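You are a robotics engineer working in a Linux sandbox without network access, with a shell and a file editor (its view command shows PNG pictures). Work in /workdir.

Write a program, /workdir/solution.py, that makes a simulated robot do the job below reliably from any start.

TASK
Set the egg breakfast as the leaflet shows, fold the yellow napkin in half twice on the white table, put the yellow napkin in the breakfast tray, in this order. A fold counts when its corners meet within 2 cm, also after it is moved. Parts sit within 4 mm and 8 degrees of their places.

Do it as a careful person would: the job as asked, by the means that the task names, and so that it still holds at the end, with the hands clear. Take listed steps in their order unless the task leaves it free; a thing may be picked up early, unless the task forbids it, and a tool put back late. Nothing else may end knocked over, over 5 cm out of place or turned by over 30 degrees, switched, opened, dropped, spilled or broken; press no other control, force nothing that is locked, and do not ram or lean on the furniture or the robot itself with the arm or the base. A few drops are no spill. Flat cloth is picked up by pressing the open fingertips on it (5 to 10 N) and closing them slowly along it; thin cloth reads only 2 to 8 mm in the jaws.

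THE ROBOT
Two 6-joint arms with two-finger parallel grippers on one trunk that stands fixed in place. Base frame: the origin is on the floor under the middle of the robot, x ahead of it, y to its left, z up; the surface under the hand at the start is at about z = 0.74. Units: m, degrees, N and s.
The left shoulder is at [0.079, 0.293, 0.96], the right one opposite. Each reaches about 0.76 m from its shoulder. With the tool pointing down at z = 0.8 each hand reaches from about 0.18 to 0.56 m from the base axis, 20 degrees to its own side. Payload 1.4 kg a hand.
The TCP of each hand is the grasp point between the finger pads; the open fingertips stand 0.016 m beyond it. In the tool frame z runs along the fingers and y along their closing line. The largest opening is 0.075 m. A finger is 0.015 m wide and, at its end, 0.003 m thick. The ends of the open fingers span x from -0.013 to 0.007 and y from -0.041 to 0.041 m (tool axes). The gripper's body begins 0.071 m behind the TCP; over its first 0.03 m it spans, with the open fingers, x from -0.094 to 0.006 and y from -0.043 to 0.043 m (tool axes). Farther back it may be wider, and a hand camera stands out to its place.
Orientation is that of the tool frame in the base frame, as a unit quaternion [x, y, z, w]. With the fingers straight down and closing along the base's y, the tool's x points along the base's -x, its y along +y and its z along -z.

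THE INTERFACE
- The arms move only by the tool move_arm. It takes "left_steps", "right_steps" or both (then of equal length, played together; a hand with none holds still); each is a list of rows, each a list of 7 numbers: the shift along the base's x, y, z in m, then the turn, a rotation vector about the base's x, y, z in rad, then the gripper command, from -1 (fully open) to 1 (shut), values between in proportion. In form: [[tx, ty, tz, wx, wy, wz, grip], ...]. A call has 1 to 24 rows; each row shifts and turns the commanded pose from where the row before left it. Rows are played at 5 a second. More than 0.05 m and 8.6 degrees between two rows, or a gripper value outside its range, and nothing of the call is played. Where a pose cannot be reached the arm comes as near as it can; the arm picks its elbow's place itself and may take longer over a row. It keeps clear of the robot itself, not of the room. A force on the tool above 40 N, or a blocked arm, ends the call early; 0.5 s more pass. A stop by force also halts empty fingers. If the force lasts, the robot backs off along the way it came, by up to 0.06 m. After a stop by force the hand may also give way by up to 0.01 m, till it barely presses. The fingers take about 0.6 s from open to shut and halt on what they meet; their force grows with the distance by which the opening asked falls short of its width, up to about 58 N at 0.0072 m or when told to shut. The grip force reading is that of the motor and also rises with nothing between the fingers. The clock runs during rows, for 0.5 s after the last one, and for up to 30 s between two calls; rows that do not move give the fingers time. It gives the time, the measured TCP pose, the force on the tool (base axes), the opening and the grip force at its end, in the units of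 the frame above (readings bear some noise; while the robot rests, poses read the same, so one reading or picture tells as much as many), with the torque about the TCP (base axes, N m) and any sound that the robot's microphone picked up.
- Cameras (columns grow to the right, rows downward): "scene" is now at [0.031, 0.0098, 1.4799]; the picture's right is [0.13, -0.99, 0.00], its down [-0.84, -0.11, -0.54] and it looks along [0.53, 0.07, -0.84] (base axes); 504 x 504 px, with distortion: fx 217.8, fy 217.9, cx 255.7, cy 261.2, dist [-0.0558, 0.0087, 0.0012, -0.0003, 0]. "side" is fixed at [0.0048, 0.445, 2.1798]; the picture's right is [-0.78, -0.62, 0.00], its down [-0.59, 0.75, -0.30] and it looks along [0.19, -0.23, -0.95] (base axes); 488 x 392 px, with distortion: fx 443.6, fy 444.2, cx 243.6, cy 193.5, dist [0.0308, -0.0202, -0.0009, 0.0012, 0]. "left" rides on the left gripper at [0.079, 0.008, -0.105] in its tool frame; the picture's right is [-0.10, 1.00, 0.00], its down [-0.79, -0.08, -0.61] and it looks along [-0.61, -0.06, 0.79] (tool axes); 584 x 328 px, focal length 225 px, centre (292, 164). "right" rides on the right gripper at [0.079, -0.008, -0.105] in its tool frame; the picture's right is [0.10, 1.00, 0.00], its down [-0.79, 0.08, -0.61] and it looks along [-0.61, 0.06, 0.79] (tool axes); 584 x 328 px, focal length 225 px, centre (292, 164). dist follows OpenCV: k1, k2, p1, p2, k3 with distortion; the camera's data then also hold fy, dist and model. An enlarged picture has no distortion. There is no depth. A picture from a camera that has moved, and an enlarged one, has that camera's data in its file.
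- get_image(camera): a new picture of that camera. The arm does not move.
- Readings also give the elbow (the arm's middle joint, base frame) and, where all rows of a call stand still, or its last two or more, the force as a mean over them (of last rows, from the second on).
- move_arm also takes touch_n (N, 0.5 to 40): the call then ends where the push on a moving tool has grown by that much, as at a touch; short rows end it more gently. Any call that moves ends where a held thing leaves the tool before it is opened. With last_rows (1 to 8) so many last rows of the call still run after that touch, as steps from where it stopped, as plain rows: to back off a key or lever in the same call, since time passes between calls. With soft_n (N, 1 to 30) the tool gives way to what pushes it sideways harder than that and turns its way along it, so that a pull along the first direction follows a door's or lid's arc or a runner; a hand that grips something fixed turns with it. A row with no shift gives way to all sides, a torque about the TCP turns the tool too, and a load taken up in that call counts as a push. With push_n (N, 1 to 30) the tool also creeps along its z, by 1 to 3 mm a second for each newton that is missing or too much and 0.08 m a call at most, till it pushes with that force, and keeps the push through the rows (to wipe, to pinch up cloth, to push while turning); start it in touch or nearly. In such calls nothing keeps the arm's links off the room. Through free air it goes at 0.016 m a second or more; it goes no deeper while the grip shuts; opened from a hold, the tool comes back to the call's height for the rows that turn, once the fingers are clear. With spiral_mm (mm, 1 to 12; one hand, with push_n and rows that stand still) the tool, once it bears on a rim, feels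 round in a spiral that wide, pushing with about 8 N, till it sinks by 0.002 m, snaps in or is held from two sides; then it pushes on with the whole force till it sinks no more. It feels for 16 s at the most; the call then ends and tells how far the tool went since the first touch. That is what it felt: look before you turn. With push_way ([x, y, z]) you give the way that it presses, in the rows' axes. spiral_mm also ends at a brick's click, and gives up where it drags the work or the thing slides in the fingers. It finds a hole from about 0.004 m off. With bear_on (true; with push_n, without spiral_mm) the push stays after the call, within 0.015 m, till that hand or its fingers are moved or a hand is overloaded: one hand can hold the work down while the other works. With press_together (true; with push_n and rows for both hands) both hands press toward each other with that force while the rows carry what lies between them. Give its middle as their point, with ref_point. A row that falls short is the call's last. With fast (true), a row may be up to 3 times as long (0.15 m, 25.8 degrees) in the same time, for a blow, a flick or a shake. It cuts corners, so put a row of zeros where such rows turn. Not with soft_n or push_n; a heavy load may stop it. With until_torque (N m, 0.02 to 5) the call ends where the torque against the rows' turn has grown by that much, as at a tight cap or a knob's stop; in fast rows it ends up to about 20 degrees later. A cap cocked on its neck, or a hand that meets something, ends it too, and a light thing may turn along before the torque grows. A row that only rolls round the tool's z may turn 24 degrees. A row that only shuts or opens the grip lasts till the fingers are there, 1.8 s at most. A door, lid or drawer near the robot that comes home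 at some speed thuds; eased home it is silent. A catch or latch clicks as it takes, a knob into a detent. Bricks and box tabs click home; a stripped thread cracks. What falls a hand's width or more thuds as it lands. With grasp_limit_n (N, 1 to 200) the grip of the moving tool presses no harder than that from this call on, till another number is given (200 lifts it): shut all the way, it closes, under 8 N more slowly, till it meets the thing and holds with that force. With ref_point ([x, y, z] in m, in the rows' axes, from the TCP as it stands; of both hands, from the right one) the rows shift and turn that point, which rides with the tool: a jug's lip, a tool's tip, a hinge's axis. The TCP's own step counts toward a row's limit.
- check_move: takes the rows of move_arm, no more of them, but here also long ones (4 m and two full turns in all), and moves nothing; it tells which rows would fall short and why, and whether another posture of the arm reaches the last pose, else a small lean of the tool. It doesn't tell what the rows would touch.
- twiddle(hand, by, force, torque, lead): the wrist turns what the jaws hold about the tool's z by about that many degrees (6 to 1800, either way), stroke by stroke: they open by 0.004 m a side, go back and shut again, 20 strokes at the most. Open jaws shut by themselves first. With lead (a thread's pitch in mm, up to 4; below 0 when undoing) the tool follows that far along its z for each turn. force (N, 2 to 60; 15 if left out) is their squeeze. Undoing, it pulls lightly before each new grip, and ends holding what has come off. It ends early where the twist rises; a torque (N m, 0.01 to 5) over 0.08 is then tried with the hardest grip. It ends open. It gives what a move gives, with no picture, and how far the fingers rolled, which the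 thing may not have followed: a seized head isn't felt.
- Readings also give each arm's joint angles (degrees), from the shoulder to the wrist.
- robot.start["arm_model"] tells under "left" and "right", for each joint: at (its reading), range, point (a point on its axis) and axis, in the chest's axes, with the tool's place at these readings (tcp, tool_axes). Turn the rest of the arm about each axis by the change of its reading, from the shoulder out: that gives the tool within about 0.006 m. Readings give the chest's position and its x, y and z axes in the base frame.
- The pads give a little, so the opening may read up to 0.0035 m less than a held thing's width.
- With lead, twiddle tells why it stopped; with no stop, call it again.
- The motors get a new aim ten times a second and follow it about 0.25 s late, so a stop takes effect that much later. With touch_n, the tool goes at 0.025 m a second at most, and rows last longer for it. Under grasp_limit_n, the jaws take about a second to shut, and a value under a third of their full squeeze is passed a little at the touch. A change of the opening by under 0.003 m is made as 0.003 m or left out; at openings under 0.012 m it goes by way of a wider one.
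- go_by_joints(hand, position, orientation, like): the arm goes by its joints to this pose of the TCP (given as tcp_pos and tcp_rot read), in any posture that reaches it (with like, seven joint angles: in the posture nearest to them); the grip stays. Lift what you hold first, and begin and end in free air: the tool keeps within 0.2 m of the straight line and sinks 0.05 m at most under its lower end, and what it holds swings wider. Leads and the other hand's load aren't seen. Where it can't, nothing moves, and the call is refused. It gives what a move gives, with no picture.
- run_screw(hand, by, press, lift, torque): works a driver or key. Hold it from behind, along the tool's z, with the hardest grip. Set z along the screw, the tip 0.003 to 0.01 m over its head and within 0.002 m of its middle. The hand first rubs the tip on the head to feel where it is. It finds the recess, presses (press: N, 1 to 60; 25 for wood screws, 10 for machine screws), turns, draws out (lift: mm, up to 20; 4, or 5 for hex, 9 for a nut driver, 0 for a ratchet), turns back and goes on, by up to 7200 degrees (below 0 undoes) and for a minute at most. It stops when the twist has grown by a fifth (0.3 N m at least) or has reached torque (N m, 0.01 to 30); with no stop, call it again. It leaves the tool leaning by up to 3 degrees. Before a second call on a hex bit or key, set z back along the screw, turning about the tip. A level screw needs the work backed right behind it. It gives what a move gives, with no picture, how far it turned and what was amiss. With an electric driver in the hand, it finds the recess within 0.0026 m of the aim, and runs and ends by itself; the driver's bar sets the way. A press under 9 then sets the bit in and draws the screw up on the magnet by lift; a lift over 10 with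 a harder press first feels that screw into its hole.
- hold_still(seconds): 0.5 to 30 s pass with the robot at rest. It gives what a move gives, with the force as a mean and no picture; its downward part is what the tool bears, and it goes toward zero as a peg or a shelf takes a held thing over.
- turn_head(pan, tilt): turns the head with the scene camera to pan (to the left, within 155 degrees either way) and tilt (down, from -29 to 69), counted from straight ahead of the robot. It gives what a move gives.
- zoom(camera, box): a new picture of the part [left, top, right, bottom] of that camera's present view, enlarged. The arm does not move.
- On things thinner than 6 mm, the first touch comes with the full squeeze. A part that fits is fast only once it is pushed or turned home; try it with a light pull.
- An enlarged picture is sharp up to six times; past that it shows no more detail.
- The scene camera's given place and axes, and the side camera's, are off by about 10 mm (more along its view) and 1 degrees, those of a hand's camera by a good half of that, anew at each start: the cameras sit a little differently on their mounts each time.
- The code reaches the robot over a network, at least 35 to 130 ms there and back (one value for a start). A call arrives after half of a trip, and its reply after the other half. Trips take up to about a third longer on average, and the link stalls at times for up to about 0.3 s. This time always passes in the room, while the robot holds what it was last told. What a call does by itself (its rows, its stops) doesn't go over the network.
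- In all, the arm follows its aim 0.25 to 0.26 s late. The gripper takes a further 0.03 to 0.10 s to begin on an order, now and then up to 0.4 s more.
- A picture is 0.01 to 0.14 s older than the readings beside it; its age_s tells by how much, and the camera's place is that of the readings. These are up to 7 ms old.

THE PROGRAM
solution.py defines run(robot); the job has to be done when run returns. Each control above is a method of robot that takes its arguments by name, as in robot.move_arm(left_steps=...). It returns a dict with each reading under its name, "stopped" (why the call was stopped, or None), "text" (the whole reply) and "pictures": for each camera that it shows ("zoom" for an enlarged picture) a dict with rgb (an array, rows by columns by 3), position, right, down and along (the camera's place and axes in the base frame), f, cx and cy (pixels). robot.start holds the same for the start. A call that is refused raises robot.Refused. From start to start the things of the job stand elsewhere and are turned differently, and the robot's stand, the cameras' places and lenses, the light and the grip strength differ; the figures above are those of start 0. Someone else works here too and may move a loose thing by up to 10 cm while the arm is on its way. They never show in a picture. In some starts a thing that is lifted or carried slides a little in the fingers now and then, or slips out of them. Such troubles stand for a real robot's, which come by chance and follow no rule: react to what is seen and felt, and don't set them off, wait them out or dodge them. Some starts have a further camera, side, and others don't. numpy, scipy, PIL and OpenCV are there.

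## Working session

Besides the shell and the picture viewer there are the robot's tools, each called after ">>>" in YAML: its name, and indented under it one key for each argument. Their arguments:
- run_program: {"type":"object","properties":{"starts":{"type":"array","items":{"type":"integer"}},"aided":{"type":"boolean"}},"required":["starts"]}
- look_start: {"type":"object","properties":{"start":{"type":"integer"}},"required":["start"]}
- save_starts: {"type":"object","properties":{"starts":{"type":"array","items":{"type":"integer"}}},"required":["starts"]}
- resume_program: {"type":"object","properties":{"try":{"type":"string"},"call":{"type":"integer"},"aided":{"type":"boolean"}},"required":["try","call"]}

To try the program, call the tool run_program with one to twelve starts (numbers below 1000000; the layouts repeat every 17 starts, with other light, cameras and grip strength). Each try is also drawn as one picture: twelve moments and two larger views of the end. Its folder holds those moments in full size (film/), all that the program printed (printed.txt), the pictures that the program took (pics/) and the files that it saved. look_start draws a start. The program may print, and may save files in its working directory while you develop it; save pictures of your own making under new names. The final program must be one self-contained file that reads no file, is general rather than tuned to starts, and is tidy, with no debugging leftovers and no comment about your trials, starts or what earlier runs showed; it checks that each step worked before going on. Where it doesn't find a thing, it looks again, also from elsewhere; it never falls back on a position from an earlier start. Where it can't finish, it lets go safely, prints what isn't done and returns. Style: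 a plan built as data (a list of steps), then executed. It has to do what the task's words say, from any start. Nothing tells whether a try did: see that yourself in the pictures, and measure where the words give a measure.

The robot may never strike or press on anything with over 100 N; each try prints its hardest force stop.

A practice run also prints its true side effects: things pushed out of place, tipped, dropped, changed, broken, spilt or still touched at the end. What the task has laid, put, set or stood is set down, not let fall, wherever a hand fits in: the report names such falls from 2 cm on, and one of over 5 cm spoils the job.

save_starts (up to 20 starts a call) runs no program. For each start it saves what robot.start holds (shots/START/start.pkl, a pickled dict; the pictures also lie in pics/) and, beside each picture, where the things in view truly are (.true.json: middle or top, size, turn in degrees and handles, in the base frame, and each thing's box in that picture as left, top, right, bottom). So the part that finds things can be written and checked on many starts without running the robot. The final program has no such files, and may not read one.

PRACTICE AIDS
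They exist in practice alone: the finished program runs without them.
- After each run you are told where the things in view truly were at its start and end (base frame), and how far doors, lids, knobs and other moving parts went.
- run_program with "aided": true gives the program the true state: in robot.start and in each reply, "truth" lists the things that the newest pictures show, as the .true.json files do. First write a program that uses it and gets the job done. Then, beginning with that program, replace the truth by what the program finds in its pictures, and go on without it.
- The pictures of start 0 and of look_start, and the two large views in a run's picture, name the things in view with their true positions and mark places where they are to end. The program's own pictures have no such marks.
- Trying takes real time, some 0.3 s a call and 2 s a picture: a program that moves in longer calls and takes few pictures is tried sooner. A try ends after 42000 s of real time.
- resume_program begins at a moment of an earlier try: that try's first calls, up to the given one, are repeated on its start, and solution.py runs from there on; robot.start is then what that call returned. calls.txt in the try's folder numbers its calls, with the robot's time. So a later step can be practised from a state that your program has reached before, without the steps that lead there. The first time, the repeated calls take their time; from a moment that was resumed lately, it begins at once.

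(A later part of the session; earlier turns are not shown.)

```bash
cd /workdir; wc -l src/*.py; cat build.sh
```

```text
    34 src/dev.py
    25 src/e1.py
    21 src/e10.py
    51 src/e11.py
    38 src/e12.py
    17 src/e13.py
    18 src/e14.py
    19 src/e15.py
    14 src/e16.py
    22 src/e17.py
    53 src/e18.py
    22 src/e2.py
    31 src/e3.py
    23 src/e4.py
    23 src/e5.py
    22 src/e6.py
    22 src/e7.py
    52 src/e8.py
    34 src/e9.py
    52 src/exp_base.py
    32 src/kin.py
    78 src/off.py
   118 src/p1_math.py
   159 src/p2_vision.py
   146 src/p3_shapes.py
   252 src/p4_robot.py
    97 src/p5_belief.py
    87 src/p7_cell.py
    78 src/vis0.py
   120 src/x_cloth.py
    88 src/x_cone.py
   105 src/x_face.py
    30 src/x_flap.py
   130 src/x_fold.py
   107 src/x_two.py
  2220 total
#!/bin/bash
cd /workdir
if [ -z "$1" ]; then cat src/p[0-9]*.py > solution.py; else cat src/p[0-9]*.py src/dev.py "$@" > solution.py; fi
python3 - <<'P'
import ast,collections
t=ast.parse(open('solution.py').read()); n=collections.Counter()
for s in t.body:
    if isinstance(s,(ast.FunctionDef,ast.ClassDef)): n[s.name]+=1
    elif isinstance(s,ast.Assign):
        for x in s.targets:
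            for y in ast.walk(x):
                if isinstance(y,ast.Name) and isinstance(y.ctx,ast.Store): n[y.id]+=1
print('duplicates:',[k for k,v in n.items() if v>1])
P
wc -l solution.py
```

```bash
cd /workdir; cat src/x_fold.py src/e18.py
```

```text
def feel(b,arm,spot,normal,level_):
    joints=b.JOINTS[arm.side]; base=slice(joints.start+9,joints.start+12); b.P[base,base]+=np.outer(normal,normal)*(4*MM)**2
    height=lambda e:apply(arm.true(arm.q,e),spot)@normal; e=b.x[joints]; H=np.zeros(len(b.x)); H[joints]=[(height(e+s)-height(e))/1e-5 for s in 1e-5*np.eye(15)]
    miss=level_-height(e); sd=np.sqrt(H@b.P@H-(4*MM)**2); gain=b.P@H/(H@b.P@H+(.5*MM)**2); b.x+=gain*miss; b.P-=np.outer(gain,H@b.P)
    for a in b.body.arms: a.errors=b.x[b.JOINTS[a.side]].copy()
    return miss,sd
def tip_corners(gap): return np.array([[x,s*(gap/2+y),z] for x,z in ((6*MM,16*MM),(-5*MM,16*MM),(-13*MM,8*MM)) for y in (0,3*MM) for s in (-1,1)])
def lead(T,gap,normal):
    P=tip_corners(gap)
    if normal[2]==0: P=P[apply(T,P)[:,2]<apply(T,END)[2]]
    return P[(apply(T,P)@normal).argmin()]
def against(T,gap,normal,level_): return shifted(T,(level_-apply(T,lead(T,gap,normal))@normal)*normal)
def touch(c,a,T,normal,level_,force=5):
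    body=c.body; T=against(T,a.opening,normal,level_)
    for depth in (1,9,17):
        goal=shifted(T,-depth*MM*normal); aims=[a.aim_at(P) for P in a.line(goal,.035)]
        for k in (.33,.66,1,1,1)[3*(depth>1):]: a.push=-k*force*normal; aims.append(a.aim_at(goal))
        body.play({a:aims}); held=(apply(a.pose,END)-apply(a.true(a.goal+a.give(a.goal),a.errors),END))@normal
        if held>4.5*MM or FAKE: break
    else: raise Trouble('no touch')
    miss,sd=(0,0) if FAKE else feel(c.belief,a,lead(a.pose,a.opening,normal),normal,level_)
    body.robot.say('touched',normal,'depth',depth,'held',mm(held),'miss',mm(miss),'sd',mm(sd),a.force,a.why)
def slide2(c,a,path,A,B,level_,force):
    d=np.r_[0,np.cumsum(np.linalg.norm(np.diff(path,axis=0),axis=1))]; u=eased(d[-1],.06); pts=np.array([np.interp(u*d[-1],d,k) for k in path.T]).T; aims=[]; last=path[0]
    for p,s in zip(pts,u):
        a.push=-force*Z+.25*force*unit(flatv(p-last)); last=p; aims.append(a.aim_at(against(put(p,blend(A,B,s)[:3,:3],END),0,Z,level_)))
    c.body.play({a:aims+aims[-1:]*2})
def lift_off(c,a,R,height=.055):
    a.push=np.zeros(3); p=apply(a.pose,END); top=solve(c,a,p+height*Z,R,(15,15,15))
    c.body.move({a:[put(p+z*height*Z,blend(pose(rotation=R),top,z*z)[:3,:3],END) for z in (.02,.08,.2,.45,.8,1)]},free=False)
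def haul2(c,a,path,thick,wish=None,give=(25,15,60),force=7,miss=None):
    body=c.body; path=np.c_[path[:,:2],np.full(len(path),TABLE+thick)]; n=len(path)-1; out=unit(flatv(path[-1]-a.base))
    also=[lambda T:(shifted(T,.06*Z+.012*out),4*MM)]; wish=pointing(heading(path[n//2]-a.base)) if wish is None else wish
    A=solve(c,a,path[0],wish,give,also=also,room=12*MM)
    B=solve(c,a,path[-1],A[:3,:3],(15,15,15),also=also,room=12*MM); why=a.why
    A=solve(c,a,path[0],B[:3,:3],(15,15,15),also=also,room=12*MM); a.why+=why
    c.travel({a:shifted(A,.06*Z)},{a:0.}); low=shifted(A,.022*Z); body.move({a:a.line(low,.07)},rest=1); body.settle({a:low},1.5*MM,2)
    touch(c,a,A,Z,TABLE+thick); p0=apply(a.pose,END); path=path+flatv(p0-path[0]); way=unit(path[-1]-path[-2])
    if miss: path[-1]-=min(.010,norm(path[-1]-path[-2]))*way
    slide2(c,a,path,A,B,TABLE+thick,force); end=path[-1]; got=[mm((apply(a.pose,END)-end))]
    for _ in range(2 if miss and not FAKE else 0):
        eyes(c,[a],0); by=np.clip(miss(),-.02,.03)*Y; got.append(mm(by[1]))
        if abs(by[1])<2.5*MM or end[1]+by[1]>c.left-.006: break
        slide2(c,a,np.array([end,end+by]),B,B,TABLE+thick,force); end=end+by
    body.robot.say('dragged',mm((path[-1]-path[0])[:2]),'err',got,st(a)); lift_off(c,a,B[:3,:3])
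def moved_by(Q,p,q):
    centre=Q.mean(0); path=p+np.linspace(0,1,12)[:,None]*(q-p); w=trail(centre,.135,path)[-1]
    return apply(pose(q,rot(w*Z))@pose(-p),Q)
def to_edge(c,a,spot,corner,thick,overhang=.031,x=None):
    """draws the cloth leftwards by a fingertip until corner() overhangs"""
    by=(c.left+overhang-corner()[1])*Y+(0 if x is None else x*X)
    haul2(c,a,np.array([spot,spot+by]),thick,flat(-48,32),(15,25,10),4.5,lambda:c.left+overhang-corner()[1])
def side_grip(c,a,x,h=-47):
    body=c.body; wide=.06; tip=np.array([x,c.left+.009,TABLE+.006]); out=np.array([-.03,.05,0])
    T=solve(c,a,tip,flat(h,27),(15,25,10),also=[lambda T,z=z:(jaw(shifted(T,z*Z+out),wide),wide) for z in (-.033,.03)]); why=a.why
    K=lambda o,z:jaw(put(tip*[1,1,0]+o*out+(TABLE+z*MM)*Z,T[:3,:3],END),wide)
    c.travel({a:K(1,35)},{a:wide}); body.move(along({a:[a.target,K(1,-24),K(.4,-24)]},.08),rest=1); body.settle({a:K(.4,-24)},2*MM,1); eyes(c,[a],0)
    a.why=why; touch(c,a,K(0,-24),Y,c.left,3); a.push=np.zeros(3)
    for clear in (5,10):
        U=against(K(0,-24),wide,Y,c.left+clear*MM); up=shifted(U,.030*Z)
        body.move({a:[U,U]+a.line(up,.05,start=U)},rest=1,free=False); err=a.pose[:3,3]-up[:3,3]
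        if err[2]>-5*MM: break
        body.robot.say('stuck',mm(err))
    else: raise Trouble('stuck')
    eyes(c,[a],0); T=jaw(shifted(up,.002*Z),-wide); shut_on(c,a,T,5); body.robot.say('side grip',why,'err',mm(err),st(a)); eyes(c,[a],0)
    return .3*MM<a.gap<14*MM
def back_out(c,a,by,opening=.05):
    T=a.target; c.body.grip(a,opening,2); follow(c,{a:[solve(c,a,apply(T,END)+b,T[:3,:3],(15,15,15),opening) for b in by]},.06)
def glide(c,keys,speed,label=None,rest=0,give=(15,20,25),opening=4*MM):
    """keys: a list of {arm:(point,wish)}"""
    last={a:a.target for a in keys[0]}; out={a:[] for a in last}
    for k in keys:
        for a,(P,R) in k.items():
            last[a]=solve(c,a,P,R,give,opening,start=last[a],other={b:last[b] for b in last if b is not a}); out[a].append(last[a])
    follow(c,out,speed,label,rest)
def straddle(c,a,P,h,pitch,depth,wide=.07):
    body=c.body; R=flat(h,pitch,0); axis=R[:,2]
    T=solve(c,a,P+depth*axis,R,(10,10,8),wide,also=[lambda T:(shifted(T,-.05*T[:3,2]),wide)]); why=a.why; S=shifted(T,-.05*T[:3,2])
    if norm(a.target[:3,3]-S[:3,3])<.15: body.move({a:a.line(S,.09)},{a:[wide]},rest=1)
    else: c.travel({a:S},{a:wide})
    body.settle({a:S},1.5*MM,2); eyes(c,[a],0); c.shots('before straddle')
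    body.move({a:a.line(T,.05)},rest=1,free=False); eyes(c,[a],0); shut_on(c,a,T,1) if 0 else body.play({a:[a.aim]*6},{a:[.05,.03,.015,0,0,0]})
    body.robot.say('straddled',why,st(a)); eyes(c,[a],0)
    return .3*MM<a.gap<14*MM
def laid_flat(a,K):
    G=apply(a.pose,END); return flatv(G)+norm(K-G)*unit(flatv(K-G))
def release(c,a,wide=.018,back=.034,up=.008):
    T=a.target; c.body.move({a:[jaw(T,o) for o in (wide/2,wide,wide)]},{a:[wide]},free=False); out=-unit(flatv(T[:3,2])); G=apply(jaw(T,wide),END)
    glide(c,[{a:(G+by,T[:3,:3])} for by in (back*out+up*Z,(back+.008)*out+.06*Z)],.05,'let go',give=(15,15,15),opening=wide)
def hfold3(c,now,O,width,length,tension,roll):
    L,R=arms=c.body.arms; robot=c.body.robot; tail=(L.tail+R.tail)/2; half={a:width/2-a.inset+tension/2 for a in arms}; hang=length-tail; h=length/2
    robot.say('holds',[(mm(a.inset),mm(a.tail)) for a in arms]); P0={a:apply(a.target,END) for a in arms}; R0={a:a.target for a in arms}
    rest={L:flat(-48,27),R:rot(-roll*DEG*X)@flat(3,42)}; O=np.r_[O[:2],TABLE]
    def key(s,z,flip,by={}):
        return {a:(O+s*X+z*Z+a.sign*half[a]*Y+(a.tail-tail)*(rot(flip*DEG*Y)@X)+by.get(a,0),rot(.45*flip*DEG*Y)@rest[a]) for a in arms}
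    top=key(.02,hang+.02,80); mix=lambda m,n:{a:(P0[a]+[m,m,n]*(top[a][0]-P0[a]),blend(R0[a],pose(rotation=top[a][1]),m)[:3,:3]) for a in arms}
    glide(c,[mix(.1,.2),mix(.35,.5),mix(.7,.8),top],.11,'hung',rest=3); c.shots('hung')
    if min(a.gap for a in arms)<.3*MM: raise Trouble('lost')
    glide(c,[key(.012,hang+.002,80),key(.065,hang-.035,90),key(.13,hang-.1,90),key(h+.03,h-tail+.008,90)],.08,'laid half'); c.shots('laid half'); eyes(c,arms,0)
    K=now(); lower={L:K[1],R:K[0]}; by={a:np.clip(flatv(lower[a]-O-a.sign*width/2*Y),-.06,.06)*(not FAKE) for a in arms}; mean=(by[L]+by[R])/2
    for a in arms: by[a][1]=mean[1]
    glide(c,[key(tail+.1,.115,55,by),key(tail+.05,.065,25,by),key(tail+.02,.036,5,by)],.07,'came back',rest=1); c.shots('came back'); eyes(c,arms,0)
    K=now(); more={a:np.clip(flatv(K[i])-laid_flat(a,K[j]),-.04,.04)*(not FAKE) for a,i,j in ((L,1,2),(R,0,3))}; robot.say('by',[mm(v[:2]) for v in (*by.values(),*more.values())])
    by={a:by[a]+more[a]+(.02*X if not FAKE else 0) for a in arms}
    glide(c,[key(tail,.018,0,by),key(tail,.009,0,by)],.04,'placed',rest=1); c.shots('placed'); eyes(c,arms,0)
    release(c,R); c.shots('R gone'); release(c,L); c.shots('L gone'); c.park(R)
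def fold_over(c,a,now,flip,zs=1.):
    robot=c.body.robot; K=now(); G=apply(a.pose,END); A,B=K[[1,2]].mean(0),K[[0,3]].mean(0); e=unit(flatv(A-B)); f=np.cross(e,Z); turn=rot(heading(f)*Z)
    alongside,bite=(G-A)@f,np.hypot((A-G)@e,(A-G)[2]) if not FAKE else .022; bite=min(bite,.03); E=flatv(B+alongside*f+bite*e)+TABLE*Z; G=flatv(G)+TABLE*Z
    robot.say('fold over: along',mm(alongside),'bite',mm(bite),'yaw',round(heading(f)/DEG)); h0=heading(a.target[:3,2])/DEG
    key=lambda u,z,s,by=0:{a:(G+u*(E-G)+z*Z+by,rot((36+s*(flip-36))*DEG*f)@flat(-45,0))}
    glide(c,[key(.03,.04,.1),key(.2,.115*zs,.35),key(.5,.155*zs,.65)],.09,'top'); c.shots('top')
    glide(c,[key(.8,.12*zs,.9),key(.92,.07,1),key(.95,.042,1)],.08,'over',rest=1); c.shots('over'); eyes(c,[a],0)
    K=now(); U=K[[1,2]].mean(0); D=U-apply(a.pose,END); flat_=flatv(apply(a.pose,END))+(D@f)*f-np.hypot(D@e,D[2])*e
    by=np.clip(flatv(K[[0,3]].mean(0))-flat_,-.04,.04)*(not FAKE); robot.say('by',mm(by[:2]))
    glide(c,[key(.95,.024,1,by),key(.95,.013,1,by)],.04,'placed',rest=1); c.shots('placed'); eyes(c,[a],0)
    release(c,a,.02,.03,.014)
def carry2(c,a,size,bite,off):
    """off: how far the grip lies ahead of the spine's middle"""
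    robot=c.body.robot; tray=c.belief.tray; bed=apply(tray,TRAY.BED); f=tray[:3,1]*np.sign(tray[0,1]); e=np.cross(Z,f); G=apply(a.target,END); long=size-bite; O=bed-size/2*e+(off+np.clip(.36-bed[0],0,.008))*f
    key=lambda s,z,flip:{a:(O+s*e+z*Z,rot(flip*DEG*f)@rot(heading(f)*Z)@flat(-45,0))}
    up=lambda s,z,flip:{a:(G-s*Y+z*Z,rot(flip*DEG*X)@flat(-45,0))}
    glide(c,[up(.005,.04,45),up(.04,.13,65),up(.07,long+.05,75)],.09,'lifted',rest=1); c.shots('lifted'); eyes(c,[a],0)
    if a.gap<.3*MM: raise Trouble('lost')
    s=-.005
    while a.margin(put(O+s*e+(long+.04)*Z,flat(heading(O+s*e-a.base)/DEG,22),END))<5*DEG and s<.05: s+=.005
    robot.say('reach',mm(s))
    glide(c,[key(s,long+.04,70)],.12,'over bed',rest=3); c.shots('over bed')
    glide(c,[key(s,long+.006,70),key(max(s+.02,.045),long-.022,70),key(.1,long-.075,65),key(long-.012,.035,52),key(long,.012,48)],.06,'laid',rest=1); c.shots('laid'); eyes(c,[a],0)
    release(c,a,.03,.028,.03); c.park(a); c.shots('IN TRAY'); robot.say('bed',mm(apply(inv(tray),corners(robot))-TRAY.BED).round().tolist())
@recorded
def run(robot):
    n=[0,1,2,3,4,5,6,9,10,13,14,16,7,8,11,12,15].index(layout(robot))
    off=np.array([(.15,.11,.27),(.17,.13,.25),(.16,.08,.275)][n%3]); s0,pitch=[(.05,45),(.04,40),(.06,42),(.045,47)][n//3%4]; roll=[0,12][n%2]; flip=[130,120][n//2%2]
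    robot.say('variant',off,s0,pitch,roll,flip); c=prepare(robot); leaflet(c); L,R=c.body.arms; fake=[corners(robot)]; now=lambda:fake[0] if FAKE else corners(robot); T1=2*MM
    def axes(K): return unit(flatv(K[2]-K[3]+K[1]-K[0])),unit(flatv(K[1]-K[2]+K[0]-K[3]))
    K=now(); width,length=norm(K[2]-K[3]),norm(K[1]-K[2]); e,f=axes(K); xs=.345 if c.left<.38 else .325
    gap=(np.abs(apply(inv(c.belief.tray),K[0]+np.linspace(0,1,30)[:,None]*(K[3]-K[0]))[:,:2])-TRAY.HALF).max(1).min()
    if gap<1*MM:
        p=K[1]-.05*f-.09*e; q=p+(.035-gap)*Y; haul2(c,L,np.array([p,q]),T1); fake[0]=moved_by(K,p,q); c.shots('freed'); c.belief.put_tray(true_pose(robot.truth['breakfast tray'][0]),1*MM,.3*DEG); K=now(); e,f=axes(K)
    def second(K):
        e,f=axes(K); p=K[2]+.06*f-.052*e; return p,moved_by(K,p,p+(c.left+.031-K[2,1])*Y)
    p,N=second(K)
    if N[2,0]<xs-.006 or N[3,0]<.305 or abs(heading(axes(N)[1])+3*DEG)>7*DEG:
        Q=np.c_[K[[2,3,0,1],:2],np.full(4,TABLE)]; spots=[Q[0]-s*e+t*f for s in np.arange(.035,width-.03,.025) for t in np.arange(.035,length-.03,.025)]
        J,path,w,b=plan2(c,Q,np.array([max(xs,min(K[2,0],.36)),c.left-.004,TABLE]),wrap(2.5*DEG-heading(f)),spots); robot.say('plan',f'J{J:.1f} turn {w/DEG:.0f} bulge {b}',mm(path[0]-Q[0]),mm(path[-1]-path[0]))
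        haul2(c,L,path,T1); fake[0]=apply(pose(path[-1],rot(w*Z))@pose(-path[0]),K); c.shots('brought'); K=now()
    for attempt in range(2):
        p,fake[0]=second(now()); to_edge(c,L,p,lambda:K[2] if FAKE else now()[2],T1); c.shots('at edge'); K=now()
        if attempt==0:
            T=solve(c,R,flatv(K[3])+[.035,.04,TABLE+T1],flat(40,pitch+8,0),(10,10,8),also=[lambda T:(shifted(T,.05*Z),4*MM)])
            c.travel({R:shifted(T,.05*Z)},{R:0.}); low=shifted(T,.028*Z); c.body.move({R:R.line(low,.07)},rest=1); c.body.settle({R:low},1.5*MM,2); touch(c,R,T,Z,TABLE+T1,3.5); lift_off(c,R,T[:3,:3],.07); K=now()
        if side_grip(c,L,K[2,0]+.021): break
        back_out(c,L,[.03*Y+.01*Z,.04*Y+.07*Z])
    else: return
    K=now(); G=apply(L.pose,END); e,f=axes(K); d=norm(K[2]-G); D=unit(flatv(K[2]-G))*d; L.inset,L.tail=D@e,-D@f; robot.say('L holds',mm(K[2]-G))
    goal=np.r_[K[3,:2],TABLE]+unit(off)*(width-L.inset)
    glide(c,[{L:(G+[s,s,h]*(goal-G),flat(-48,27+28*h))} for s,h in ((.06,.25),(.4,.7),(1,1))],.09,'sail',rest=2); c.shots('sail')
    way=heading(off)/DEG+3
    for s in (s0,s0+.018):
        K3=now()[3]; rise=unit(off); P=K3+np.array([.010,.036,.038])*(K3[2]<TABLE+.012)*.045/.055+rise*(s-.045*(K3[2]<TABLE+.012))
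        if straddle(c,R,P,way,pitch,.022): break
        back_out(c,R,[-.05*R.target[:3,2]],.07)
    else: return
    K3=now()[3]; D=(K3-apply(R.pose,END))@R.pose[:3,:3]; robot.say('R holds (tool)',mm(D)); c.shots('both'); R.tail=.022; R.inset=np.sqrt(max(norm(D)**2-.022**2,.02**2)) if not FAKE else s
    O=np.array([.365,c.left-.192]); hfold3(c,now,O,width,length,.003,roll); c.shots('FOLD 1')
    fake[0]=np.r_[O,TABLE]+np.array([[0,-.175,0],[0,.175,0],[0,.175,0],[0,-.175,0]]); K=now()
    if max(norm(K[1]-K[2]),norm(K[0]-K[3]))>.06: c.park(L); c.shots('end'); return
    for attempt in range(2):
        K=now(); e=unit(flatv(K[1]+K[2]-K[0]-K[3])); f=np.cross(e,Z); A=K[[1,2]].mean(0); inner=lambda:(lambda K:K[[1,2]][K[[1,2],1].argmin()]+.055*f)(K if FAKE else now())
        to_edge(c,L,A+.075*f-.05*e,inner,2*T1,.028); fake[0]=K+(c.left+.028-inner()[1])*Y; c.shots('at edge'); K=now()
        if side_grip(c,L,K[[1,2],0].mean()+.055): break
        back_out(c,L,[.03*Y+.01*Z,.04*Y+.07*Z])
    else: return
    fold_over(c,L,now,flip); c.park(L); c.shots('FOLD 2'); fake[0]=K[[0,0,0,0]]; K=now(); S=K.mean(0)
    if max(norm(k-S) for k in K)>.05: return
    spine=lambda:(S if FAKE else now().mean(0))+.088*f+.170*e
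    for attempt in range(2):
        M=spine(); to_edge(c,L,M-.05*e,spine,4*T1,.03,x=min(0,.44-M[0])); c.shots('at edge'); M=spine(); x=min(M[0]+np.clip(.37-apply(c.belief.tray,TRAY.BED)[0],0,.025),.47)
        if side_grip(c,L,x): break
        back_out(c,L,[.03*Y+.01*Z,.04*Y+.07*Z])
    else: return
    carry2(c,L,.172,.022,x-M[0])
```

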